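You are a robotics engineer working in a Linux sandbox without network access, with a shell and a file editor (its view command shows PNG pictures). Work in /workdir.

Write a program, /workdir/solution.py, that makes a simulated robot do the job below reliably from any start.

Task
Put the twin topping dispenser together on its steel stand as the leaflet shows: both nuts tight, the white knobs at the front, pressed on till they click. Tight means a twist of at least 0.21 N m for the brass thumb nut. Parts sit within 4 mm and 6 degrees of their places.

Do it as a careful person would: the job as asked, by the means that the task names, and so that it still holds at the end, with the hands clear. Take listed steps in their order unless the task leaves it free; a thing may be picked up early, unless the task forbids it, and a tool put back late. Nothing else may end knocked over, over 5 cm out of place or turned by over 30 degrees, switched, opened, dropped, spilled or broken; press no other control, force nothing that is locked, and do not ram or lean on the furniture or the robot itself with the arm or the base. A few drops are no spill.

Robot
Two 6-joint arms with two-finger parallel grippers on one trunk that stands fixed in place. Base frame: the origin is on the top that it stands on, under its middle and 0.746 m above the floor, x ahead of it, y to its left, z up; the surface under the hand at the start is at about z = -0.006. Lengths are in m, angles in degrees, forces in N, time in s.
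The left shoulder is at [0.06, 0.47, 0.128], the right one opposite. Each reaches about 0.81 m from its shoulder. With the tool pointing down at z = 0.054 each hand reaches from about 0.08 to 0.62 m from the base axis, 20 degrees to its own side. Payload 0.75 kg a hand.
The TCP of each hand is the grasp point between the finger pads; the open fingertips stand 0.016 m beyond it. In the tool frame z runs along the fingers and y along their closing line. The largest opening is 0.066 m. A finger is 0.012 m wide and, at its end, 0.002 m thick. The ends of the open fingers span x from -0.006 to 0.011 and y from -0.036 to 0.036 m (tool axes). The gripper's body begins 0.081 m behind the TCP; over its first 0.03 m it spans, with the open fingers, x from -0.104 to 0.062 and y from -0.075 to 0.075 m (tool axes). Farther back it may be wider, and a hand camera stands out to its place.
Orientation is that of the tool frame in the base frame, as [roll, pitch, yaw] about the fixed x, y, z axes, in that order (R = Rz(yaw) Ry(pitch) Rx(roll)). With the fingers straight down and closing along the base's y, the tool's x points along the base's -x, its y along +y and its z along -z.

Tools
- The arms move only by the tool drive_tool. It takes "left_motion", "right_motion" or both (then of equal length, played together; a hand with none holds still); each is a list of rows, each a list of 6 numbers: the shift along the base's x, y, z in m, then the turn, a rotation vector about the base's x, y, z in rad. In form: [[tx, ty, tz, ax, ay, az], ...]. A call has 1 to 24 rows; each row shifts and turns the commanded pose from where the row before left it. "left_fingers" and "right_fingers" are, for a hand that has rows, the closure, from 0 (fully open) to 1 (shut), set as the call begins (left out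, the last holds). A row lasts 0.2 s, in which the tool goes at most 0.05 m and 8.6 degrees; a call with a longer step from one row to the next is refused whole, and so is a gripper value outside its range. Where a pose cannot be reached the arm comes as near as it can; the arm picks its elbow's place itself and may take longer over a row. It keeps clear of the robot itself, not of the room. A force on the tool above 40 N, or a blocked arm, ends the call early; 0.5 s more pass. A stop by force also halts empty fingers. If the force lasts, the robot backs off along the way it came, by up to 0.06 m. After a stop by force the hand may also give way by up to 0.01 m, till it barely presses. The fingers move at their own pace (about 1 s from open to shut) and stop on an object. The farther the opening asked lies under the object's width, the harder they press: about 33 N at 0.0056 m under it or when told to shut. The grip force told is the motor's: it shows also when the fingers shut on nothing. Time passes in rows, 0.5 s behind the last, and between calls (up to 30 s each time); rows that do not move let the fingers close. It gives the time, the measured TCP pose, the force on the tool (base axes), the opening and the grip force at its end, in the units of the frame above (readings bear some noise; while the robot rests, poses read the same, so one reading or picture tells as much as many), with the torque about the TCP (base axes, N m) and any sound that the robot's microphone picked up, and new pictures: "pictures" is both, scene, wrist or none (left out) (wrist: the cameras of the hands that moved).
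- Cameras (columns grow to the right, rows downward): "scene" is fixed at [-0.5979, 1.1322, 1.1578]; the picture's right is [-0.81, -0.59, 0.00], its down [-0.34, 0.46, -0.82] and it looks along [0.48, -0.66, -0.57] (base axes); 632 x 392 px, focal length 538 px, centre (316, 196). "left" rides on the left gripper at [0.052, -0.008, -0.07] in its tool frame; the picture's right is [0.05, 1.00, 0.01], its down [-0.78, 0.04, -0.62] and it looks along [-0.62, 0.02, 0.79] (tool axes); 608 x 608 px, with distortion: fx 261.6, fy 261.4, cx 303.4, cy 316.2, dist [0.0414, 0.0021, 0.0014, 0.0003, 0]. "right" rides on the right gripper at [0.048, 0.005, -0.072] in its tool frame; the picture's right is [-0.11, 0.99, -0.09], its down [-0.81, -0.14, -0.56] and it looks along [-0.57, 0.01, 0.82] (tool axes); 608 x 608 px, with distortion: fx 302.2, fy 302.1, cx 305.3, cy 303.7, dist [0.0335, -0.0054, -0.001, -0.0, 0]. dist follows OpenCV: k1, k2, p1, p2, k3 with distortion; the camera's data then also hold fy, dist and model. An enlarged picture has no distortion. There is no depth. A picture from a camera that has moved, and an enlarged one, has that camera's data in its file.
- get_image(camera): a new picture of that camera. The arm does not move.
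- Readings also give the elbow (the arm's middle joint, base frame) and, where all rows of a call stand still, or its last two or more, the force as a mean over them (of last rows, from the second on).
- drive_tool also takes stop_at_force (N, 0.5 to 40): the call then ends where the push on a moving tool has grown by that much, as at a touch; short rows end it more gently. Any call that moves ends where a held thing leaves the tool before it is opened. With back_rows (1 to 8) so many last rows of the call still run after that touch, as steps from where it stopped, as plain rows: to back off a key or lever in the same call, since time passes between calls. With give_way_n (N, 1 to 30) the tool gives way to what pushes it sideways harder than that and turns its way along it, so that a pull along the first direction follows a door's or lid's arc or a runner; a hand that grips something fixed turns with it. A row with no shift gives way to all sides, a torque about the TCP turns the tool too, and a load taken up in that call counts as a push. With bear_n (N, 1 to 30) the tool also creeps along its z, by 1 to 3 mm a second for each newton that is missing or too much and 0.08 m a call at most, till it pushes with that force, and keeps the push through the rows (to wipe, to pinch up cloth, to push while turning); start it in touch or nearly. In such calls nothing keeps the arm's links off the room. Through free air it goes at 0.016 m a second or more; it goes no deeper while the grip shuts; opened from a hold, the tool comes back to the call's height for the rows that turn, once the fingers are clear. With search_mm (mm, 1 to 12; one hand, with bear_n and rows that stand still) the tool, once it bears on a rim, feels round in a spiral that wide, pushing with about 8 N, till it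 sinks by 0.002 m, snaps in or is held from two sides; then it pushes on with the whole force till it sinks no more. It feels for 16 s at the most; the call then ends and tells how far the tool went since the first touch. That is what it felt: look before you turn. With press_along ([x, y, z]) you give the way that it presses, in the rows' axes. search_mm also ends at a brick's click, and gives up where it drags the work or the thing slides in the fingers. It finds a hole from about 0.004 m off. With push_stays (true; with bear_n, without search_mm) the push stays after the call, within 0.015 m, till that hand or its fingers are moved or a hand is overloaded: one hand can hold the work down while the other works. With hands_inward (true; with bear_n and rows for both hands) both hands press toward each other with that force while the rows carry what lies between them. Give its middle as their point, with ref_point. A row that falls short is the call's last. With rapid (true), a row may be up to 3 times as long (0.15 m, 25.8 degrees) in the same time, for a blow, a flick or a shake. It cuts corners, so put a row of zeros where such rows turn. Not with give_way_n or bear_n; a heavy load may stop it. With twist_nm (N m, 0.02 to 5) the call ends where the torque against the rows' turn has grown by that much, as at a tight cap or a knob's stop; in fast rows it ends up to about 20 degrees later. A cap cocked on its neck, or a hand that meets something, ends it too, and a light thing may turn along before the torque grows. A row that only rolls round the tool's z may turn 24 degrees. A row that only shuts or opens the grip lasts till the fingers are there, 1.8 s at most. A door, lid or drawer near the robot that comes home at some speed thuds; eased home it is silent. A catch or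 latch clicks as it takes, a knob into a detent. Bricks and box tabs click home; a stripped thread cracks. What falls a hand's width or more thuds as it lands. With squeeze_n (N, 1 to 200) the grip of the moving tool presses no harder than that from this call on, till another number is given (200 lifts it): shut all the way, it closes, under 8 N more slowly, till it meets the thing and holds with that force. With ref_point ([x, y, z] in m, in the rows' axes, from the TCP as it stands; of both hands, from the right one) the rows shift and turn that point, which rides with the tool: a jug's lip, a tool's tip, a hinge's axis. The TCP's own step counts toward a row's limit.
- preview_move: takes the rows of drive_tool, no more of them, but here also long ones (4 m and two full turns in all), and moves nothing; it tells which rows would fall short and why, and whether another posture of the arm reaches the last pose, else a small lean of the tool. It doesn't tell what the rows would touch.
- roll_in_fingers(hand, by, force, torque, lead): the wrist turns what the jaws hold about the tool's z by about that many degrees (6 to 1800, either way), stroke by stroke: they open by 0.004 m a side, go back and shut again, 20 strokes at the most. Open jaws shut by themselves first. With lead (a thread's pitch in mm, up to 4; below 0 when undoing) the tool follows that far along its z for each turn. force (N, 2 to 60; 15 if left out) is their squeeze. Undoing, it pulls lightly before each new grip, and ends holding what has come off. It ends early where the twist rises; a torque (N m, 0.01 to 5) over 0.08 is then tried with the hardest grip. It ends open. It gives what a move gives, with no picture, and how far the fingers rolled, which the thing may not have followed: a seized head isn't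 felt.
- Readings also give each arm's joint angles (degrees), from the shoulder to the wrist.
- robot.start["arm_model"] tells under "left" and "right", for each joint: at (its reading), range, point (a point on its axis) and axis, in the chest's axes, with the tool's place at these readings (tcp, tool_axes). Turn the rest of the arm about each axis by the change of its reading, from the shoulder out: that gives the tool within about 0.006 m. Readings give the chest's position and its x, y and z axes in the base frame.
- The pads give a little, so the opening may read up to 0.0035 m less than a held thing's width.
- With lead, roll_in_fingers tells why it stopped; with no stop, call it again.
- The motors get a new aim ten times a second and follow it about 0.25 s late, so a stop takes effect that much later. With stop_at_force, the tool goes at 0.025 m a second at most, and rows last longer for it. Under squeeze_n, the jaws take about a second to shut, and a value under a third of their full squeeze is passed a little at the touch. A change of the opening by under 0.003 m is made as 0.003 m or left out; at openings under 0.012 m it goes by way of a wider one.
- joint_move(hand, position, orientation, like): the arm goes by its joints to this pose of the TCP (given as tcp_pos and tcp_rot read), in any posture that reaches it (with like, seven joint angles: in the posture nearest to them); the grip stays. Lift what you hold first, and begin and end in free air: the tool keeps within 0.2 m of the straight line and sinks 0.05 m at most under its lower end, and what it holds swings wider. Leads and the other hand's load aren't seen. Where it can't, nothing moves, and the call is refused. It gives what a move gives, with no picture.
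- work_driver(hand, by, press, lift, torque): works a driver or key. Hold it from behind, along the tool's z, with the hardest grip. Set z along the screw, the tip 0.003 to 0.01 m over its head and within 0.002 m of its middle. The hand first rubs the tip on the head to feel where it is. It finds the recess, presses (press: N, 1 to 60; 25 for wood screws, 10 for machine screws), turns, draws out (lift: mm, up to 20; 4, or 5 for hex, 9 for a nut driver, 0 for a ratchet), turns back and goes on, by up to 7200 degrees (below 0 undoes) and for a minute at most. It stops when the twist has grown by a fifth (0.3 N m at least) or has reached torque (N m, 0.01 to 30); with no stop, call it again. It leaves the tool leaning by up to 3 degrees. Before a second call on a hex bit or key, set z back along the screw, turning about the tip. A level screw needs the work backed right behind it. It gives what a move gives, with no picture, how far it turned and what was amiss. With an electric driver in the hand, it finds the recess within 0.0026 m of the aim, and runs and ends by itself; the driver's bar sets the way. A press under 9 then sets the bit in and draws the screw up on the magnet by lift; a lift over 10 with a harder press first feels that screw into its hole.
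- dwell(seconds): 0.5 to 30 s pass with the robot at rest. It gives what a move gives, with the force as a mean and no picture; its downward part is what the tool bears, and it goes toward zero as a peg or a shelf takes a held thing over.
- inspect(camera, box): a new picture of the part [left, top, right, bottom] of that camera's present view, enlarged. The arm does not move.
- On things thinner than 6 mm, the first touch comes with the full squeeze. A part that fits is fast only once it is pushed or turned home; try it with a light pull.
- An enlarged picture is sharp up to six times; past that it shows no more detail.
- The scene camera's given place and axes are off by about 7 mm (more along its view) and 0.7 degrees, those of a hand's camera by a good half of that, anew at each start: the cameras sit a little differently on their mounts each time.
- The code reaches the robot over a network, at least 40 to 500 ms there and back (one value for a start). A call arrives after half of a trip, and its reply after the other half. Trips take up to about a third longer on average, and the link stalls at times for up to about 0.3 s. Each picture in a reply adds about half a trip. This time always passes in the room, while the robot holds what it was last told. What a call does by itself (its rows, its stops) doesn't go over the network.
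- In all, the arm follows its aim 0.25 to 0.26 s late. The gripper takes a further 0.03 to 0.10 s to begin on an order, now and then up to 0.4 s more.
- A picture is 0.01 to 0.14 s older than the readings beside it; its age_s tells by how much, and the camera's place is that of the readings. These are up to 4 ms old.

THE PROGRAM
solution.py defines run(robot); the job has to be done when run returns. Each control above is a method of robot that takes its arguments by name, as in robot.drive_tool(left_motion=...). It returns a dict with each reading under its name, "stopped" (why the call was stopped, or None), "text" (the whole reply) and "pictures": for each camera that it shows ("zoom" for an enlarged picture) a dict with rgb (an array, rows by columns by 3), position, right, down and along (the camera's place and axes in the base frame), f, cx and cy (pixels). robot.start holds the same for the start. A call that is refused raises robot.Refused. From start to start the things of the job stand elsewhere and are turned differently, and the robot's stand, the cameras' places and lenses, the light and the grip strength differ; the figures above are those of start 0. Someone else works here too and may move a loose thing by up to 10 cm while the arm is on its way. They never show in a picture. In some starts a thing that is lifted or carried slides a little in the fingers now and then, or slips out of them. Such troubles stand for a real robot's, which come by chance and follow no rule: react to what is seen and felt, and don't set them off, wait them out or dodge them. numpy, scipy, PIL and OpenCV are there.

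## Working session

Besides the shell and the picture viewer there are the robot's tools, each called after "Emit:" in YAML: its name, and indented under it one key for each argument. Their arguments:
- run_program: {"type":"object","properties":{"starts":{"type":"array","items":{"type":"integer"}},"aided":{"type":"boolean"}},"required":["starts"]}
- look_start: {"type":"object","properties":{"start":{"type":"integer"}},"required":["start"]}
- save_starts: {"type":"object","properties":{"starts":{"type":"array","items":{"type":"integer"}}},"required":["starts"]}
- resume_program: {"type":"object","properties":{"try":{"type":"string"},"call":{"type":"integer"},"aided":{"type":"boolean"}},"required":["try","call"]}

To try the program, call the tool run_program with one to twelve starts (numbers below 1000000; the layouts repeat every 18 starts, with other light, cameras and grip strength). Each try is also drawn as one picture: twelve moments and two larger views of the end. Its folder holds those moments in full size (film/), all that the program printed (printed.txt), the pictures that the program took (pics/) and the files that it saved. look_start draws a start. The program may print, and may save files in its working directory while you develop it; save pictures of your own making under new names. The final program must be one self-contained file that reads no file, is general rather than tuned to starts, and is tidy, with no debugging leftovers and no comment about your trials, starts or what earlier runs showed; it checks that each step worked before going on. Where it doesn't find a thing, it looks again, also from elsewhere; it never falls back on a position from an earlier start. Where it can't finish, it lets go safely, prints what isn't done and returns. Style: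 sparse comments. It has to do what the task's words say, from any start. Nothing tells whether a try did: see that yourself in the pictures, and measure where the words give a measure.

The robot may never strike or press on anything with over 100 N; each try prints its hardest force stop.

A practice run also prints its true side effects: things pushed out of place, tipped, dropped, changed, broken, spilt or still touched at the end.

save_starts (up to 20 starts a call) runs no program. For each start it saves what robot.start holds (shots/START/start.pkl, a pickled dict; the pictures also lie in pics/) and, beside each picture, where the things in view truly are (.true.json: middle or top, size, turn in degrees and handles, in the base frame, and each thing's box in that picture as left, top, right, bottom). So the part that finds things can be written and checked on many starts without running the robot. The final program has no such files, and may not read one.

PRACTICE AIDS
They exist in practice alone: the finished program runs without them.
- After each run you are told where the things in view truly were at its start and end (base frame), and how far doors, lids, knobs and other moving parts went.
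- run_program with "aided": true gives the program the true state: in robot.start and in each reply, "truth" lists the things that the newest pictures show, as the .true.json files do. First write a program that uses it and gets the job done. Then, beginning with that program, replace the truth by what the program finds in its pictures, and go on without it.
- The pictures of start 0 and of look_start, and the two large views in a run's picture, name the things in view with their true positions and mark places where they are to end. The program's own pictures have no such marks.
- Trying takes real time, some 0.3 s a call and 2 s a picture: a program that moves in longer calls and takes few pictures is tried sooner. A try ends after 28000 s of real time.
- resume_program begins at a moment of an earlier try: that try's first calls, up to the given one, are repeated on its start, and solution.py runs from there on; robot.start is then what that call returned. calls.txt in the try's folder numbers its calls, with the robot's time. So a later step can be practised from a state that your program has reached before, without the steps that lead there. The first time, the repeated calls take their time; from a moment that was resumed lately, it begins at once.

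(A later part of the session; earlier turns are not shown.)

Emit:
run_program:
  starts: [13,14,15,16,17,6]

```text
start 13: the program ran to its end; ended at 1890 s after 920 calls; force stops 0; side effects: none; picture: runs/060_start13/film.png
truly, at the start (base frame, m): spill dish middle [0.104, -0.139, 0.002], turned 76.0 degrees; dispenser bridge middle [0.238, -0.04, 0.009], turned 93.0 degrees; topping chute middle [0.446, 0.185, 0.019], turned -170.0 degrees; paddle wheel middle [0.396, 0.279, 0.012], turned -78.0 degrees; topping hopper middle [0.322, 0.47, 0.054], turned 2.0 degrees; hopper lid middle [0.593, 0.388, 0.006], turned 113.0 degrees; topping chute middle [0.236, -0.378, 0.019], turned -151.0 degrees; paddle wheel middle [0.403, -0.386, 0.012], turned -86.0 degrees; topping hopper middle [0.459, -0.277, 0.054], turned -167.0 degrees; hopper lid middle [0.505, -0.395, 0.006], turned -20.0 degrees; brass thumb nut middle [0.162, 0.074, 0.0], turned -54.0 degrees; brass thumb nut middle [0.379, -0.232, 0.0], turned 140.0 degrees; paddle knob middle [0.191, 0.257, 0.014], turned 22.0 degrees; dispenser stand middle [0.367, -0.039, 0.054], turned -81.0 degrees; bridge rest middle [0.229, -0.05, -0.001], turned -88.0 degrees; knob rest middle [0.179, 0.292, -0.003], turned -71.0 degrees
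truly, at the end (base frame, m): spill dish middle [0.366, -0.038, 0.015], turned 98.0 degrees; dispenser bridge middle [0.367, -0.038, 0.099], turned 98.0 degrees; topping chute middle [0.36, 0.01, 0.106], turned 98.0 degrees; topping hopper middle [0.36, 0.01, 0.184], turned -82.0 degrees; hopper lid middle [0.36, 0.01, 0.251], turned 98.0 degrees; topping chute middle [0.374, -0.087, 0.106], turned -82.0 degrees; topping hopper middle [0.374, -0.088, 0.184], turned 98.0 degrees; hopper lid middle [0.374, -0.087, 0.251], turned -82.0 degrees; brass thumb nut middle [0.349, 0.083, 0.111], turned 165.0 degrees; paddle knob middle [0.331, -0.093, 0.131], turned -82.0 degrees; brass thumb nut middle [0.385, -0.16, 0.111], turned 137.0 degrees; paddle knob middle [0.317, 0.003, 0.131], turned -82.0 degrees; knob rest middle [0.179, 0.291, -0.003], turned -70.0 degrees; leaflet middle [0.68, -0.347, 0.119], turned -86.0 degrees
920 DONE The dispenser is put together.

start 14: the program ran to its end; ended at 139 s after 69 calls; force stops 0; side effects: topping dish is still touched; picture: runs/060_start14/film.png
truly, at the start (base frame, m): spill dish middle [0.188, -0.342, 0.006], turned 119.0 degrees; dispenser bridge middle [0.203, 0.034, 0.013], turned -112.0 degrees; topping chute middle [0.519, 0.196, 0.023], turned -60.0 degrees; paddle wheel middle [0.501, 0.369, 0.016], turned -95.0 degrees; topping hopper middle [0.559, 0.025, 0.057], turned 14.0 degrees; hopper lid middle [0.38, 0.262, 0.01], turned 63.0 degrees; topping chute middle [0.341, -0.239, 0.023], turned 59.0 degrees; paddle wheel middle [0.32, -0.31, 0.016], turned -108.0 degrees; topping hopper middle [0.47, -0.247, 0.057], turned 19.0 degrees; hopper lid middle [0.332, -0.428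, 0.01], turned -5.0 degrees; brass thumb nut middle [0.27, 0.25, 0.004], turned -97.0 degrees; paddle knob middle [0.196, 0.292, 0.018], turned 77.0 degrees; brass thumb nut middle [0.216, -0.146, 0.004], turned -85.0 degrees; paddle knob middle [0.197, 0.217, 0.018], turned -86.0 degrees; dispenser stand middle [0.366, 0.013, 0.057], turned -93.0 degrees; bridge rest middle [0.203, 0.034, 0.003], turned -112.0 degrees
truly, at the end (base frame, m): spill dish middle [0.366, 0.013, 0.037], turned -94.0 degrees; dispenser bridge middle [0.203, 0.034, 0.013], turned -112.0 degrees; topping chute middle [0.519, 0.196, 0.023], turned -60.0 degrees; paddle wheel middle [0.501, 0.369, 0.016], turned -95.0 degrees; topping hopper middle [0.559, 0.025, 0.057], turned 14.0 degrees; hopper lid middle [0.38, 0.262, 0.01], turned 63.0 degrees; topping chute middle [0.341, -0.239, 0.023], turned 59.0 degrees; paddle wheel middle [0.32, -0.31, 0.016], turned -108.0 degrees; topping hopper middle [0.47, -0.247, 0.057], turned 19.0 degrees; hopper lid middle [0.332, -0.428, 0.01], turned -5.0 degrees; brass thumb nut middle [0.27, 0.25, 0.004], turned -97.0 degrees; paddle knob middle [0.196, 0.292, 0.018], turned 77.0 degrees; brass thumb nut middle [0.216, -0.146, 0.004], turned -85.0 degrees; paddle knob middle [0.197, 0.217, 0.018], turned -86.0 degrees; dispenser stand middle [0.366, 0.013, 0.057], turned -93.0 degrees; bridge rest middle [0.203, 0.034, 0.003], turned -112.0 degrees
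54 FAILED the left arm does not get where it should
55 FAILED an arm was stopped on its way: stopped in row 24 (left hand): the arm was blocked; the commanded pose is now the measured one
57 FAILED the left arm does not get where it should
59 FAILED the left arm does not get where it should
61 FAILED the left arm does not get where it should
63 FAILED the left arm does not get where it should
65 FAILED the left arm does not get where it should
67 FAILED the left arm does not get where it should
69 FAILED the left arm does not get where it should
69 ERROR  2258, in run
    job.assemble(); job.withdraw(); log('DONE',job.report())
    ~~~~~~~~~~~~^^
  File "solution.py", line 2144, in assemble
    raise Failed(trouble or f"too many tries with a {due}")
<run_path>.Failed: the left arm does not get where it should

start 15: the program ran to its end; ended at 2602 s after 1121 calls; force stops 0; side effects: none; picture: runs/060_start15/film.png
truly, at the start (base frame, m): spill dish middle [0.298, -0.441, 0.004], turned 153.0 degrees; dispenser bridge middle [0.226, 0.028, 0.01], turned 86.0 degrees; topping chute middle [0.259, 0.425, 0.022], turned 26.0 degrees; paddle wheel middle [0.341, 0.364, 0.015], turned -55.0 degrees; topping hopper middle [0.482, 0.464, 0.06], turned -121.0 degrees; hopper lid middle [0.526, 0.27, 0.008], turned -40.0 degrees; topping chute middle [0.475, -0.459, 0.022], turned 166.0 degrees; paddle wheel middle [0.342, -0.291, 0.015], turned -125.0 degrees; topping hopper middle [0.525, 0.107, 0.06], turned -162.0 degrees; hopper lid middle [0.475, -0.258, 0.008], turned -77.0 degrees; brass thumb nut middle [0.269, 0.209, 0.001], turned 67.0 degrees; paddle knob middle [0.144, 0.331, 0.016], turned 143.0 degrees; brass thumb nut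 middle [0.27, -0.183, 0.001], turned 43.0 degrees; paddle knob middle [0.198, 0.288, 0.016], turned 141.0 degrees; knob rest middle [0.171, 0.309, -0.003], turned -39.0 degrees; leaflet middle [0.666, -0.342, 0.119], turned -91.0 degrees
truly, at the end (base frame, m): spill dish middle [0.371, 0.003, 0.018], turned -86.0 degrees; dispenser bridge middle [0.372, 0.003, 0.11], turned 93.0 degrees; topping hopper middle [0.376, -0.051, 0.203], turned 94.0 degrees; hopper lid middle [0.368, 0.058, 0.277], turned -86.0 degrees; topping chute middle [0.376, -0.051, 0.118], turned -86.0 degrees; topping hopper middle [0.368, 0.057, 0.203], turned -86.0 degrees; hopper lid middle [0.376, -0.051, 0.277], turned -85.0 degrees; paddle knob middle [0.322, 0.054, 0.145], turned -87.0 degrees; brass thumb nut middle [0.381, -0.13, 0.123], turned -116.0 degrees; paddle knob middle [0.328, -0.053, 0.145], turned -87.0 degrees; knob rest middle [0.171, 0.309, -0.003], turned -39.0 degrees; leaflet middle [0.666, -0.342, 0.119], turned -91.0 degrees
1121 DONE The dispenser is put together.

start 16: the program ran to its end; ended at 1899 s after 898 calls; force stops 0; side effects: none; picture: runs/060_start16/film.png
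truly, at the start (base frame, m): spill dish middle [0.116, -0.081, 0.0], turned 73.0 degrees; dispenser bridge middle [0.221, -0.034, 0.006], turned 89.0 degrees; topping chute middle [0.144, 0.308, 0.017], turned -98.0 degrees; paddle wheel middle [0.352, 0.306, 0.01], turned -92.0 degrees; topping hopper middle [0.567, 0.159, 0.051], turned -153.0 degrees; hopper lid middle [0.447, 0.174, 0.004], turned 66.0 degrees; topping chute middle [0.503, -0.036, 0.017], turned 166.0 degrees; paddle wheel middle [0.251, -0.396, 0.01], turned -100.0 degrees; topping hopper middle [0.325, -0.48, 0.051], turned 153.0 degrees; hopper lid middle [0.477, -0.11, 0.004], turned -92.0 degrees; brass thumb nut middle [0.165, 0.064, -0.002], turned -40.0 degrees; paddle knob middle [0.245, 0.312, 0.011], turned 117.0 degrees; brass thumb nut middle [0.312, -0.284, -0.002], turned -86.0 degrees; paddle knob middle [0.278, 0.246, 0.011], turned -64.0 degrees; dispenser stand middle [0.337, -0.029, 0.051], turned -98.0 degrees; knob rest middle [0.262, 0.279, -0.006], turned -63.0 degrees
truly, at the end (base frame, m): spill dish middle [0.337, -0.028, 0.013], turned 82.0 degrees; dispenser bridge middle [0.337, -0.029, 0.096], turned 82.0 degrees; topping hopper middle [0.344, 0.02, 0.181], turned -98.0 degrees; hopper lid middle [0.344, 0.02, 0.247], turned 82.0 degrees; topping chute middle [0.33, -0.077, 0.103], turned 80.0 degrees; topping hopper middle [0.33, -0.077, 0.181], turned -100.0 degrees; hopper lid middle [0.331, -0.077, 0.247], turned -100.0 degrees; paddle knob middle [0.301, 0.026, 0.128], turned -99.0 degrees; brass thumb nut middle [0.321, -0.15, 0.108], turned -5.0 degrees; leaflet middle [0.545, -0.408, 0.129], turned -89.0 degrees; knob rest middle [0.262, 0.279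, -0.006], turned -63.0 degrees
898 DONE The dispenser is put together.

start 17: the program ran to its end; ended at 1401 s after 736 calls; force stops 0; side effects: none; picture: runs/060_start17/film.png
truly, at the start (base frame, m): spill dish middle [0.225, -0.396, 0.005], turned -10.0 degrees; dispenser bridge middle [0.264, 0.091, 0.012], turned 90.0 degrees; topping chute middle [0.465, 0.457, 0.021], turned -31.0 degrees; paddle wheel middle [0.409, 0.396, 0.014], turned -92.0 degrees; topping hopper middle [0.669, 0.18, 0.053], turned -146.0 degrees; hopper lid middle [0.459, 0.272, 0.009], turned 119.0 degrees; topping chute middle [0.102, -0.246, 0.021], turned -95.0 degrees; paddle wheel middle [0.451, -0.143, 0.014], turned -111.0 degrees; topping hopper middle [0.473, -0.25, 0.053], turned 13.0 degrees; hopper lid middle [0.525, 0.026, 0.009], turned 24.0 degrees; brass thumb nut middle [0.347, 0.286, 0.003], turned -63.0 degrees; paddle knob middle [0.234, 0.397, 0.016], turned -118.0 degrees; brass thumb nut middle [0.174, -0.093, 0.003], turned -97.0 degrees; paddle knob middle [0.203, 0.334, 0.016], turned 64.0 degrees; dispenser stand middle [0.392, 0.068, 0.053], turned -91.0 degrees; bridge rest middle [0.264, 0.076, 0.002], turned -94.0 degrees
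truly, at the end (base frame, m): spill dish middle [0.391, 0.057, 0.017], turned -92.0 degrees; dispenser bridge middle [0.389, 0.057, 0.096], turned 88.0 degrees; topping chute middle [0.391, 0.104, 0.103], turned -92.0 degrees; paddle wheel middle [0.382, 0.104, 0.126], turned -91.0 degrees; topping hopper middle [0.149, -0.214, 0.053], turned -178.0 degrees; hopper lid middle [0.459, 0.272, 0.009], turned 119.0 degrees; topping chute middle [0.387, 0.011, 0.103], turned 86.0 degrees; paddle wheel middle [0.377, 0.011, 0.126], turned -94.0 degrees; topping hopper middle [0.388, 0.011, 0.176], turned -94.0 degrees; hopper lid middle [0.147, 0.0, 0.009], turned -30.0 degrees; brass thumb nut middle [0.395, 0.172, 0.108], turned -42.0 degrees; paddle knob middle [0.234, 0.397, 0.016], turned -118.0 degrees; brass thumb nut middle [0.385, -0.059, 0.108], turned -80.0 degrees; paddle knob middle [0.203, 0.334, 0.016], turned 64.0 degrees; dispenser stand middle [0.39, 0.056, 0.053], turned -92.0 degrees; bridge rest middle [0.263, 0.076, 0.002], turned -94.0 degrees
110 FAILED the right arm has no free way
692 FAILED the left arm does not get where it should
701 FAILED the left arm does not get where it should
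703 FAILED the left arm does not get where it should
708 FAILED the left arm does not get where it should
713 FAILED the left arm does not get where it should
718 FAILED the left arm does not get where it should
720 FAILED the left arm does not get where it should
724 FAILED the left arm does not get where it should
728 FAILED the left arm does not get where it should
732 FAILED the left arm does not get where it should
734 FAILED the left arm does not get where it should
736 FAILED the left arm does not get where it should
736 ERROR  2258, in run
    job.assemble(); job.withdraw(); log('DONE',job.report())
    ~~~~~~~~~~~~^^
  File "solution.py", line 2144, in assemble
    raise Failed(trouble or f"too many tries with a {due}")
<run_path>.Failed: the left arm does not get where it should

start 6: the program ran to its end; ended at 1858 s after 903 calls; force stops 0; side effects: none; picture: runs/060_start6/film.png
truly, at the start (base frame, m): spill dish middle [0.393, -0.424, 0.001], turned 36.0 degrees; dispenser bridge middle [0.198, 0.033, 0.008], turned 80.0 degrees; topping chute middle [0.552, 0.257, 0.017], turned -129.0 degrees; paddle wheel middle [0.37, 0.327, 0.011], turned -58.0 degrees; topping hopper middle [0.484, 0.149, 0.051], turned -147.0 degrees; hopper lid middle [0.511, 0.328, 0.005], turned 115.0 degrees; topping chute middle [0.522, -0.031, 0.017], turned 153.0 degrees; paddle wheel middle [0.307, -0.181, 0.011], turned -80.0 degrees; topping hopper middle [0.446, -0.15, 0.051], turned 105.0 degrees; hopper lid middle [0.193, -0.237, 0.005], turned -166.0 degrees; brass thumb nut middle [0.287, 0.255, -0.001], turned 51.0 degrees; paddle knob middle [0.244, 0.449, 0.013], turned -23.0 degrees; brass thumb nut middle [0.211, -0.132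, -0.001], turned 15.0 degrees; paddle knob middle [0.218, 0.383, 0.013], turned 68.0 degrees; dispenser stand middle [0.369, 0.044, 0.051], turned -83.0 degrees; bridge rest middle [0.205, 0.059, -0.002], turned -105.0 degrees
truly, at the end (base frame, m): spill dish middle [0.369, 0.045, 0.013], turned 97.0 degrees; dispenser bridge middle [0.37, 0.043, 0.095], turned 97.0 degrees; topping chute middle [0.364, 0.091, 0.102], turned 98.0 degrees; topping hopper middle [0.363, 0.091, 0.178], turned -82.0 degrees; hopper lid middle [0.363, 0.09, 0.243], turned 98.0 degrees; topping hopper middle [0.376, -0.005, 0.178], turned 97.0 degrees; hopper lid middle [0.376, -0.005, 0.243], turned -83.0 degrees; brass thumb nut middle [0.355, 0.162, 0.107], turned -85.0 degrees; paddle knob middle [0.335, -0.009, 0.126], turned -83.0 degrees; paddle knob middle [0.322, 0.084, 0.126], turned -82.0 degrees; knob rest middle [0.232, 0.416, -0.004], turned -113.0 degrees; leaflet middle [0.64, -0.298, 0.125], turned -91.0 degrees; wooden r letter middle [0.369, -0.798, 0.034], turned 92.0 degrees; wooden n letter middle [0.278, -0.8, 0.034], turned -88.0 degrees; wooden g letter middle [0.46, -0.795, 0.034], turned -88.0 degrees
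903 DONE The dispenser is put together.
```

```bash
cd /workdir; sed -n '4,45p' runs/060_start14/log.txt | grep -v checkpoint | cut -c1-300
```

```text
35 rated hopper [(0.45, '[561.0 27.3 55.9]', 1.0), (0.51, '[474.2 -245.4 56.4]', 1.0), (0.47, '[561.0 27.3 56.1]', 1.0), (0.45, '[561.0 27.2 56.1]', 1.0)]
35 0.958 -0.00366 2100 [('stand', 0.62), ('bridge', 0.5), ('leaflet', 0.44), ('dish', 0.43), ('wheel', 0.55), ('wheel', 0.52), ('nut', 0.58), ('nut', 0.53), ('knob', 0.58), ('knob', 0.58), ('lid', 0.47), ('lid', 0.4), ('chute', 0.44), ('chute', 0.44), ('hopper', 0.48), ('hopper', 0.44)]
35 == dish 0 right 0 lean 0 0.0536 [55.0, 46.0, 55.0, 2.0, 80.0, -30.0]
38 look [0.2 0.5 0.9 | 0.0 0.0 0.2] 0.609
39 trim 0 [-0.2 -0.2 0.0] [-1.0 -0.8 -2.1 | -0.4 0.3 0.1]
41 trim 1 [-0.1 -0.7 0.1] [-0.4 -0.3 0.3 | -0.1 0.2 0.2]
42 width 0.0525 0.0536 [-0.5 -0.2 0.2 | 0.1 0.1 0.1]
44 held [-0.3 -0.1 -0.5 | -0.4 0.9 0.3] 0.683
53   > drive_tool left hand out of reach, approached as far as the arm can: row 8 (row 8: joint 5 at its end (1 is at the shoulder); short by 0.007 m and 3.0 degrees)
54 FAILED the left arm does not get where it should
55   > drive_tool stopped in row 24 (left hand): the arm was blocked; the commanded pose is now the measured one
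55 FAILED an arm was stopped on its way: stopped in row 24 (left hand): the arm was blocked; the commanded pose is now the measured one
56   > drive_tool left hand out of reach, approached as far as the arm can: row 1 (row 1: joint 3, 5 at its end (1 is at the shoulder); short by 0.006 m and 0.0 degrees)
57   > drive_tool left hand out of reach, approached as far as the arm can: row 1 (row 1: joint 3, 5 at its end (1 is at the shoulder); short by 0.006 m and 0.0 degrees)
57 FAILED the left arm does not get where it should
58   > drive_tool left hand out of reach, approached as far as the arm can: row 1 (row 1: joint 3, 5 at its end (1 is at the shoulder); short by 0.006 m and 0.0 degrees)
59   > drive_tool left hand out of reach, approached as far as the arm can: row 1 (row 1: joint 3, 5 at its end (1 is at the shoulder); short by 0.005 m and 0.0 degrees)
59 FAILED the left arm does not get where it should
60   > drive_tool left hand out of reach, approached as far as the arm can: row 1 (row 1: joint 3, 5 at its end (1 is at the shoulder); short by 0.006 m and 0.0 degrees)
61   > drive_tool left hand out of reach, approached as far as the arm can: row 1 (row 1: joint 3, 5 at its end (1 is at the shoulder); short by 0.006 m and 0.0 degrees)
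61 FAILED the left arm does not get where it should
62   > drive_tool left hand out of reach, approached as far as the arm can: row 1 (row 1: joint 3, 5 at its end (1 is at the shoulder); short by 0.005 m and 0.0 degrees)
63   > drive_tool left hand out of reach, approached as far as the arm can: row 1 (row 1: joint 3, 5 at its end (1 is at the shoulder); short by 0.006 m and 0.0 degrees)
63 FAILED the left arm does not get where it should
64   > drive_tool left hand out of reach, approached as far as the arm can: row 1 (row 1: joint 3, 5 at its end (1 is at the shoulder); short by 0.006 m and 0.0 degrees)
65   > drive_tool left hand out of reach, approached as far as the arm can: row 1 (row 1: joint 3, 5 at its end (1 is at the shoulder); short by 0.006 m and 0.0 degrees)
65 FAILED the left arm does not get where it should
66   > drive_tool left hand out of reach, approached as far as the arm can: row 1 (row 1: joint 3, 5 at its end (1 is at the shoulder); short by 0.006 m and 0.0 degrees)
67   > drive_tool left hand out of reach, approached as far as the arm can: row 1 (row 1: joint 3, 5 at its end (1 is at the shoulder); short by 0.005 m and 0.0 degrees)
67 FAILED the left arm does not get where it should
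68   > drive_tool left hand out of reach, approached as far as the arm can: row 1 (row 1: joint 3, 5 at its end (1 is at the shoulder); short by 0.006 m and 0.0 degrees)
69   > drive_tool left hand out of reach, approached as far as the arm can: row 1 (row 1: joint 3, 5 at its end (1 is at the shoulder); short by 0.006 m and 0.0 degrees)
69 FAILED the left arm does not get where it should
```

```bash
cd /workdir && awk '$1>=95 && $1<=125' runs/060_start17/log.txt | grep -v checkpoint | cut -c1-220; echo; awk '$1>=672 && $1<=704' runs/060_start17/log.txt | grep -v checkpoint | cut -c1-300; grep " stand " runs/060_start17/log.txt | head -8
```

```text
97 measure [-0.2 -0.2 -0.1 | 0.2 0.1 -0.1] [-0.1 -0.2 0.0 | 0.0 0.0 0.0] [0.65, 0.71, 0.67, 0.74, 0.65, 0.67]
97 at [1.3 1.3 0.4 | 0.6 -0.0 -0.2] -0.442 1.23
101 seated [1.0 -4.3 -0.6 | 0.2 -0.0 -0.0] 0.663
103 stand [-1.4 -5.9 1.1 | -0.0 0.1 0.0] 0.658 0.372
110 seated [1.1 0.9 -0.6 | 0.2 -0.3 -0.0] 0.694
110 == bridge 0 left 0 lean 10 0.0518 [-49.0, 30.0, 70.0, -7.0, 70.0, 48.0]
110 FAILED the right arm has no free way
123 stand [-1.7 -5.2 0.0 | 0.0 0.0 -0.5] 0.573 0.287
123 == bridge 0 left 0 lean 10 0.0518 [-50.0, 31.0, 69.0, -7.0, 71.0, 48.0]
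125 look [-0.4 -0.1 0.1 | -0.0 0.0 -0.0] 0.706

675 seated [-0.4 0.4 -0.3 | 0.2 0.2 -0.1] 0.704
675 == hopper 1 left 0 lean 40 0.0518 [-62.0, 11.0, 87.0, 38.0, 63.0, -67.0]
679 look [-0.4 -0.1 0.0 | 0.0 -0.0 0.1] 0.683
681 trim 1 [0.6 0.2 -0.1] [0.1 -0.5 0.3 | 0.2 -0.0 -0.3]
686 trim 4 [0.5 0.5 -0.2] [0.3 -0.5 -1.8 | 0.6 -0.0 -0.5]
687 width 0.051 0.0518 [-0.0 0.4 -4.1 | 0.8 0.1 -0.3]
689 held [-0.1 0.2 0.3 | -0.2 -0.1 -0.0] 0.734
690   > drive_tool left hand out of reach, approached as far as the arm can: row 8 (row 8: the arm is stretched; short by 0.026 m and 2.0 degrees)
692 FAILED the left arm does not get where it should
695 held [-0.0 -0.1 -0.0 | -0.0 0.0 -0.0] 0.748
700   > drive_tool left hand out of reach, approached as far as the arm can: row 11 (row 11: joint 4, 5 at its end (1 is at the shoulder); short by 0.007 m and 1.0 degrees)
701   > drive_tool left hand out of reach, approached as far as the arm can: row 3 (row 3: joint 4, 5 at its end (1 is at the shoulder); short by 0.032 m and 5.0 degrees)
701 FAILED the left arm does not get where it should
702   > drive_tool left hand out of reach, approached as far as the arm can: row 1 (row 1: joint 4, 5 at its end (1 is at the shoulder); short by 0.008 m and 2.0 degrees)
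703   > drive_tool left hand out of reach, approached as far as the arm can: row 1 (row 1: joint 4, 5 at its end (1 is at the shoulder); short by 0.01 m and 2.0 degrees)
703 FAILED the left arm does not get where it should
704   > drive_tool left hand out of reach, approached as far as the arm can: row 1 (row 1: joint 4, 5 at its end (1 is at the shoulder); short by 0.007 m and 2.0 degrees)
103 stand [-1.4 -5.9 1.1 | -0.0 0.1 0.0] 0.658 0.372
123 stand [-1.7 -5.2 0.0 | 0.0 0.0 -0.5] 0.573 0.287
307 stand [-0.0 0.1 -0.0 | 0.0 0.0 0.2] 0.704 0.675
456 stand [-0.3 0.4 -0.3 | 0.1 0.0 -0.2] 0.726 0.649
```

```bash
cd /workdir && wc -l src/* && cat src/60_motion.py
```

```text
   177 src/10_geom.py
   147 src/20_views.py
   116 src/30_shapes.py
    98 src/32_parts.py
    32 src/35_robot.py
   176 src/40_fit.py
   224 src/45_find.py
   362 src/60_motion.py
   216 src/65_plan.py
   615 src/70_job.py
  2163 total
# ---------------------------------------------------------------- moving the arms

OPENING = 0.066
FINGERTIP = 0.016
PARKED = (0.32, 0.44, 0.27, 10)
TRAVEL_FLOOR = 0.125
# ways out of a pose: up, back toward the shoulder, and round it
DETOURS = [(0.04, 0, 0), (0.09, 0, 0), (0.16, 0, 0), (0.24, 0.03, 0), (0.03, 0.08, 0), (0.1, 0.15, 0)]
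ROWS_PER_CALL = 24
STILL = [0.0] * 6
ROW_LIMIT = np.array([0.045, 7.5 * DEG])
FRICTION_LAG = np.array([0.11, 0.5, 0.3, 0.03, 0.06, 0.03]) * DEG
STICKY = np.array([False, True, True, False, False, False])
STIFFNESS = np.array([65, 400, 340, 117, 110, 16])
GRAVITY_LAG = np.array([0, -0.58, -0.24, 0, -0.33, 0]) * DEG


class Arm(Chain):
    """One arm's present state."""

    def __init__(self, side, start):
        super().__init__(side, start)
        self.held, self.grip, self.held_width, self.taken_from = None, None, 0.0, None
        self.rising = np.zeros(6, bool)
        self.read(start)
        self.reset_aim()

    def read(self, reply):
        self.q = self.inverse(read_pose(reply, self.side))
        self.width = reply[self.side + "_gripper_width"]
        self.twist = abs(reply[self.side + "_ft_torque"] @ self.forward(self.q)[:3, 2])

    def kept_out(self, q, width):
        zone = KEEP_OUT, shift(*self.shoulder[:2])
        return any(gap_between(piece, zone, MM) < 0 for piece in hand_bodies(self.forward(q), width))

    @property
    def tool(self):
        return self.actual(self.q)

    placed = tool

    def pose_in(self, view):
        return view.tools[self]

    def take(self, body, grip):
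        self.held, self.grip, self.held_width, self.taken_from = body, grip, self.width, body.placed
        body.hand_to(self)

    def let_go(self):
        body, self.held = self.held, None
        body.hand_to(None)
        return body

    def posture(self, x, y, z, inward, pitch=0, roll=0):
        """Joint angles for a hand pose on this arm's own side, with angles in degrees."""
        lean = turn(y=-pitch * DEG) @ turn(x=-self.out * roll * DEG)
        return self.inverse(shift(x, self.out * y, z) @ turn(z=-self.out * inward * DEG) @ lean @ DOWN)

    def line(self, goal, start=None):
        """Joint angles along a straight way of the tool."""
        start = self.tool if start is None else start
        count = int(max(np.array(apart(start, goal)) / [0.025, 6 * DEG])) + 1
        return [self.readings(stepped(start, between(start, goal) * (k + 1) / count)) for k in range(count)]

    def paced(self, path, pace):
        """The path cut into steps of one row each, eased at both ends."""
        steps = []
        for a, b in zip([self.q] + list(path), path):
            speeds = [self.jacobian(q, self.forward(q)[:3, 3]) @ (b - a) for q in np.linspace(a, b, 5)]
            count = int((norm(np.reshape(speeds, (5, 2, 3))) / ROW_LIMIT).max() / pace) + 1
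            steps += list(np.linspace(a, b, count + 1)[1:])
        if len(steps) > 2:
            steps = [(self.q * 2 + steps[0]) / 3] + steps[:-1] + [(steps[-2] + 3 * steps[-1]) / 4, steps[-1]]
        return steps + steps[-1:]

    def rows(self, steps):
        """Rows that take the joints through these readings, aiming past each by what the joint lags behind."""
        rows, q, aims = [], self.q, self.inverse(self.aim)
        for step in steps:
            moving = np.abs(step - q) > 1e-6
            self.rising = np.where(moving, step > q, self.rising)
            aims = np.where(moving, step + self.lag, aims)
            row = between(self.aim, self.forward(aims))
            row /= max(1, (norm(row.reshape(2, 3)) / ROW_LIMIT).max() / 1.1)
            rows.append(row.round(7).tolist())
            q, self.aim = step, stepped(self.aim, row)
        return rows

    def rows_to(self, aims, count):
        row = between(self.aim, self.forward(aims)) / count
        self.aim = self.forward(aims)
        return [row.tolist()] * count

    def give(self, point):
        """How far the joints must be aimed ahead for each newton with which a point is to push."""
        return (self.jacobian(self.q + self.offsets, point)[:3] / STIFFNESS).T

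    def steering(self, point):
        """How the joints that run freely, the waist and the wrist, must turn to shift a point."""
        turns = np.zeros((6, 3))
        turns[[0, 3, 4]] = np.linalg.pinv(self.jacobian(self.q + self.offsets, point)[:3, [0, 3, 4]], 0.02)
        return turns

    def correction(self, goal, point, radius):
        """Turns of the shoulder and the wrist that bring a point of the tool frame, and the heading, to the goal's.

        Also tells how far each of them shifts that point, or one at this radius from it.
        """
        here = apply(self.tool, point)
        effect = self.jacobian(self.q + self.offsets, here)[[0, 1, 2, 5]] * np.outer([1, 1, 1, radius], [0, 1, 0, 1, 1, 1])
        miss = np.r_[apply(goal, point) - here, between(self.tool, goal)[5] * radius]
        change = np.linalg.solve(effect.T @ effect + 2e-5 * np.eye(6), effect.T @ miss)
        return change, change * norm(effect.T)

    @property
    def lag(self):
        return np.where(self.rising, self.lags[1], self.lags[0])

    @property
    def at_ease(self):
        """The aims with which the arm stays where it is and presses on nothing."""
        return self.q + self.lags.mean(0)

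    def bearing_down(self, push):
        """The aims with which the arm presses down, past the friction in its joints."""
        load = self.give(self.tool[:3, 3]) @ -UP * push
        return self.at_ease + load + FRICTION_LAG * np.sign(load) * STICKY

    def learn(self, start, goal):
        """Corrects the lags by how far a move through free air fell short."""
        short = (goal - self.q) * (np.abs(goal - start) > 1e-6)
        if np.abs(short).max() > 0.7 * DEG:
            self.lags += self.inverse(self.aim) - self.q - self.lag
        else:
            self.lags += short * np.where([~self.rising, self.rising], 0.7, [0.4, 0.3, 0.4, 0.6, 0.6, 0.6])

    def reset_aim(self):
        self.lags = GRAVITY_LAG + np.outer([-1, 1], FRICTION_LAG)
        self.aim = self.forward(self.q + self.lag)


def spiral(radius, turns):
    """Points in a plane, as complex numbers, that wind out to a radius and back."""
    share = np.linspace(0, 1, 6 * turns + 1)[1:]
    return radius * np.sin(np.pi * share) ** 0.7 * np.exp(2j * np.pi * turns * share)


def gap_between(first, second, enough):
    """About how far two (shape, pose) pairs are apart, if that is less than enough."""
    gap = enough
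    for (shape, pose), (other, other_pose) in ((first, second), (second, first)):
        T = inv(other_pose) @ pose
        middle = apply(T, shape.middle)
        if norm(middle - np.clip(middle, other.low, other.high)) > shape.radius + enough:
            break
        points = apply(T, shape.sparse)
        outside = norm(points - np.clip(points, other.low, other.high))
        if outside.min() < gap:
            near = outside < gap
            gap = min(gap, np.maximum(other.depth(points[near]), np.where(outside[near] > 0, outside[near], -1)).min())
    return gap


def lazy_shortest(lengths, extra):
    """The shortest way from node 0 to node 1 and its length. What a leg costs extra is asked only when it matters."""
    asked = set()
    while True:
        total, before = dijkstra(lengths, indices=0, return_predecessors=True)
        if total[1] == np.inf:
            return [], np.inf
        way = [1]
        while way[0]:
            way.insert(0, before[way[0]])
        fresh = [leg for leg in zip(way, way[1:]) if leg not in asked]
        if not fresh:
            return way, total[1]
        for leg in fresh:
            asked.add(leg)
            lengths[leg] += extra(*leg)
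            if lengths[leg] == np.inf:
                break


class Rig:
    """The robot and what it knows of the things around it."""

    def __init__(self, robot):
        self.robot, self.reply = robot, robot.start
        self.arms = [Arm(side, robot.start) for side in ("left", "right")]
        self.table, self.scale, self.clicks = 0.0, 1.0, 0
        self.bodies, self.rests, self.setbacks, self.knob_rest = [], [], [], None
        self.fixtures = [(POLE, np.eye(4))] + [(FOOT, shift(*a.shoulder[:2])) for a in self.arms]

    def other(self, arm):
        return self.arms[arm is self.arms[0]]

    def call(self, tool, **arguments):
        try:
            self.reply = getattr(self.robot, tool)(**arguments)
        except self.robot.Refused as refusal:
            raise Failed(f"the robot refused a move: {refusal}") from refusal
        self.clicks += any(word in str(self.reply.get("heard")) for word in ("snap", "click"))
        for arm in self.arms:
            arm.read(self.reply)
            if self.reply["stopped"]:
                arm.reset_aim()
        for arm in self.arms:
            if arm.held and (arm.width < 0.5 * arm.held_width - 2 * MM or "left the tool" in str(self.reply["stopped"])):
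                raise Lost(arm.let_go(), "slipped out of the fingers")
        return self.reply

    def play(self, rows, opening=None, **options):
        """Plays rows for each arm named. Tells why it was stopped, if it was."""
        count = max(map(len, rows.values()))
        for first in range(0, count, ROWS_PER_CALL):
            for arm, own in rows.items():
                options[arm.side + "_motion"] = (own + [STILL] * count)[first:min(count, first + ROWS_PER_CALL)]
                if opening is not None:
                    options[arm.side + "_fingers"] = float(np.clip(1 - opening / OPENING, 0, 1))
            if self.call("drive_tool", **options)["stopped"]:
                break
        return self.reply["stopped"]

    def drive(self, paths, pace=0.8, touching=False, **options):
        starts = {arm: arm.q for arm in paths}
        stopped = self.play({arm: arm.rows(arm.paced(path, pace)) for arm, path in paths.items()}, **options)
        if stopped and not touching:
            raise Failed(f"an arm was stopped on its way: {stopped}")
        for arm, path in paths.items():
            if f"{arm.side} hand out of reach" in self.reply["text"]:
                arm.reset_aim()
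            elif not touching:
                arm.learn(starts[arm], path[-1])

    def clearance(self, arm, q, width=None, skip=(), pieces=slice(4), enough=0.03, floor=0.0):
        """The least gap between an arm, with what it holds, and everything else."""
        moving = robot_bodies(arm, q, arm.width if width is None else width)[pieces]
        if arm.held and arm.held not in skip:
            moving.append((arm.held.shape, arm.actual(q) @ arm.held.pose))
        other = self.other(arm)
        standing = [(b.shape, b.placed) for b in self.bodies if b not in skip and b.holder is not arm] + self.fixtures
        if other not in skip:
            standing += robot_bodies(other, other.q, other.width)
        lowest = min(apply(pose, shape.corners)[:, 2].min() for shape, pose in moving if shape is not LINK)
        gap = min(enough, lowest - self.table - floor)
        for pair in itertools.product(moving, standing):
            if gap > 0:
                gap = gap_between(*pair, gap)
        return gap

    def route(self, arm, goal):
        """A free path of joint angles to the goal: straight if it can be, else over or around things."""
        ends = [(arm.actual(q)[:3, 3], 0.7 * self.clearance(arm, q)) for q in (arm.q, goal)]

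        def free(q):
            point = arm.actual(q)[:3, 3]
            needed = caution * min([0.025] + [max(gap, 0) + 0.12 * norm(point - end) for end, gap in ends])
            floor = (caution == 1) * min([TRAVEL_FLOOR] + [max(1.2 * norm((point - end)[:2]) - 0.02, 0) for end, _ in ends])
            return self.clearance(arm, q, enough=needed + MM, floor=floor) >= needed and not arm.kept_out(q, arm.width - 0.012)

        def barred(*leg):
            a, b = nodes[list(leg)]
            between_ends = np.linspace(a, b, int(np.abs(b - a) @ [30, 30, 25, 12, 12, 7]) + 3)[1:-1]
            return 0 if all(map(free, np.r_[between_ends[2::4], between_ends[::4], between_ends[1::2]])) else np.inf

        def beside(q, height, back, swing):
            T = shift(-back * np.cos(q[0]), -back * np.sin(q[0]), height) @ arm.forward(q)
            return np.clip(arm.inverse(T) + [swing, 0, 0, 0, 0, 0], JOINT_LOW, JOINT_HIGH)

        scattered = np.random.default_rng(0).uniform((0.01, -0.03, -0.45), (0.22, 0.2, 0.45), (40, 3))
        for caution, count in ((1, 0), (0.7, 15), (0.4, 30), (0.2, 40)):
            stops = [arm.posture(*PARKED), arm.posture(0.3, 0.25, 0.33, 40, 25)]
            stops += [beside(q, *detour) for q in (arm.q, goal) for detour in [*DETOURS, *scattered[:count]]]
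            nodes = np.array([arm.q, goal, *filter(free, stops)])
            way = lazy_shortest(norm((nodes[:, None] - nodes) * [1, 1, 0.8, 0.3, 0.3, 0.15]) + 0.01, barred)[0]
            if way:
                return list(nodes[way[1:]])
        raise Failed(f"the {arm.side} arm has no free way")

    def travel(self, arm, goal, **options):
        arm.reset_aim()
        for _ in range(2):
            self.drive({arm: self.route(arm, goal)}, 0.6 if arm.held else 0.8, **options)
            if apart(arm.tool, arm.actual(goal))[0] < 0.02:
                return
        raise Failed(f"the {arm.side} arm does not get where it should")

    def park(self, arm):
        if np.abs(arm.q - arm.posture(*PARKED)).max() > 5 * DEG:
            self.travel(arm, arm.posture(*PARKED))

    def view(self, arm):
        return View(self.robot.get_image(camera=arm.side)["pictures"][arm.side], arm, self.arms, self.reply)

    def close_view(self, arm, lens, point, radius):
        """An enlarged picture of the space around a point. The lens is any full view of that arm's camera."""
        lens = lens.seen_from(arm.tool @ arm.mount)
        pixels = lens.project(point + radius * np.r_[lens.pose[:3, :2].T, -lens.pose[:3, :2].T])
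        half = np.clip(np.ptp(pixels, axis=0).max() / 2, 45, 300)
        middle = np.clip(pixels.mean(0), half, lens.size - half)
        box = [int(edge) for edge in np.r_[middle - half, middle + half]]
        return View(self.robot.inspect(camera=arm.side, box=box)["pictures"]["zoom"], arm, self.arms, self.reply)

    def move(self, arm, goal, pace=0.4, **options):
        return self.drive({arm: arm.line(goal)}, pace, **options)

    def settle(self, arm, goal, tolerance, tries=3):
        """Corrects the whole arm till the hand lies within the tolerance of the goal."""
        points = [(0, 0, FINGERTIP), (0, 0, -0.06)]
        for _ in range(tries):
            if norm(apply(goal, points) - apply(arm.tool, points)).max() > tolerance:
                self.move(arm, goal, 0.2)

    def trim(self, arm, goal, point, radius, across=0.45 * MM, upward=np.inf):
        """Brings a point of the tool frame to the goal's within these tolerances.

        The joints stick and slip, so each is left alone once it is right.
        """
        for left in range(4, -1, -1):
            change, shifts = arm.correction(goal, point, radius)
            off = np.abs(shifts) > np.where(np.arange(6) == 1, upward, across)
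            if not off.any() or not left:
                log("trim", 4 - left, shifts[3:], between(goal, arm.tool))
                return
            self.drive({arm: [arm.q + 0.85 * change * off]}, 0.1)

    def reach(self, arm, goal, upward=1.5 * MM):
        self.settle(arm, goal, 3.5 * MM, 2)
        self.trim(arm, goal, (0, 0, 0.01), 0.02, 0.8 * MM, upward)
        if apart(arm.tool, goal)[0] > 6 * MM:
            raise Failed(f"the {arm.side} hand does not get where it should")

    def dip(self, arm, goal, point, radius):
        """Lowers a point of the tool frame to the goal's, gently and without the elbow, which sticks."""
        self.drive({arm: [arm.q + arm.correction(goal, point, radius)[0]]}, 0.06, touching=True)

    def wiggle(self, arm, point, radius):
        """Leads a point round in a level spiral, out and back, by the wrist alone."""
        effect = arm.jacobian(arm.q + arm.offsets, point)[[0, 1, 5], 3:]
        shifts = np.outer(spiral(radius, 3), [1, 1j, 0]).real
        steps = shifts @ effect @ np.linalg.inv(effect.T @ effect + 1e-3 * np.eye(3))
        self.drive({arm: list(arm.q + np.c_[0 * steps, steps])}, touching=True)

    def work_along(self, arm, point, frame, push):
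        """Pushes a point lightly along the x axis of a frame while leading it round that axis."""
        steering, axes = arm.steering(point), frame[:3, :3]
        aims = np.where(steering.any(1), arm.at_ease, arm.inverse(arm.aim))
        aims += arm.give(point) @ axes[:, 0] * push
        shifts = np.outer(spiral(3 * MM, 2), [0, 1, 1j]).real - apply(inv(frame), point) * [0, 1, 1]
        self.play({arm: [arm.rows_to(aims + steering @ axes @ step, 1)[0] for step in shifts]})

    def anchor(self, arm):
        """Gives the robot the hand's aim outright. A roll stays on its axis only if that is known exactly."""
        arm.reset_aim()
        with contextlib.suppress(Failed):
            self.call("joint_move", hand=arm.side, position=arm.aim[:3, 3].tolist(), like=self.reply[arm.side + "_joint angles"],
                      orientation=Rotation.from_matrix(arm.aim[:3, :3]).as_euler("xyz", degrees=True).tolist())

    def set_fingers(self, arm, opening, **options):
        rows = 2 + int(abs(opening - arm.width) / 0.012)
        self.drive({arm: [arm.q] * rows}, opening=opening, **options)
```

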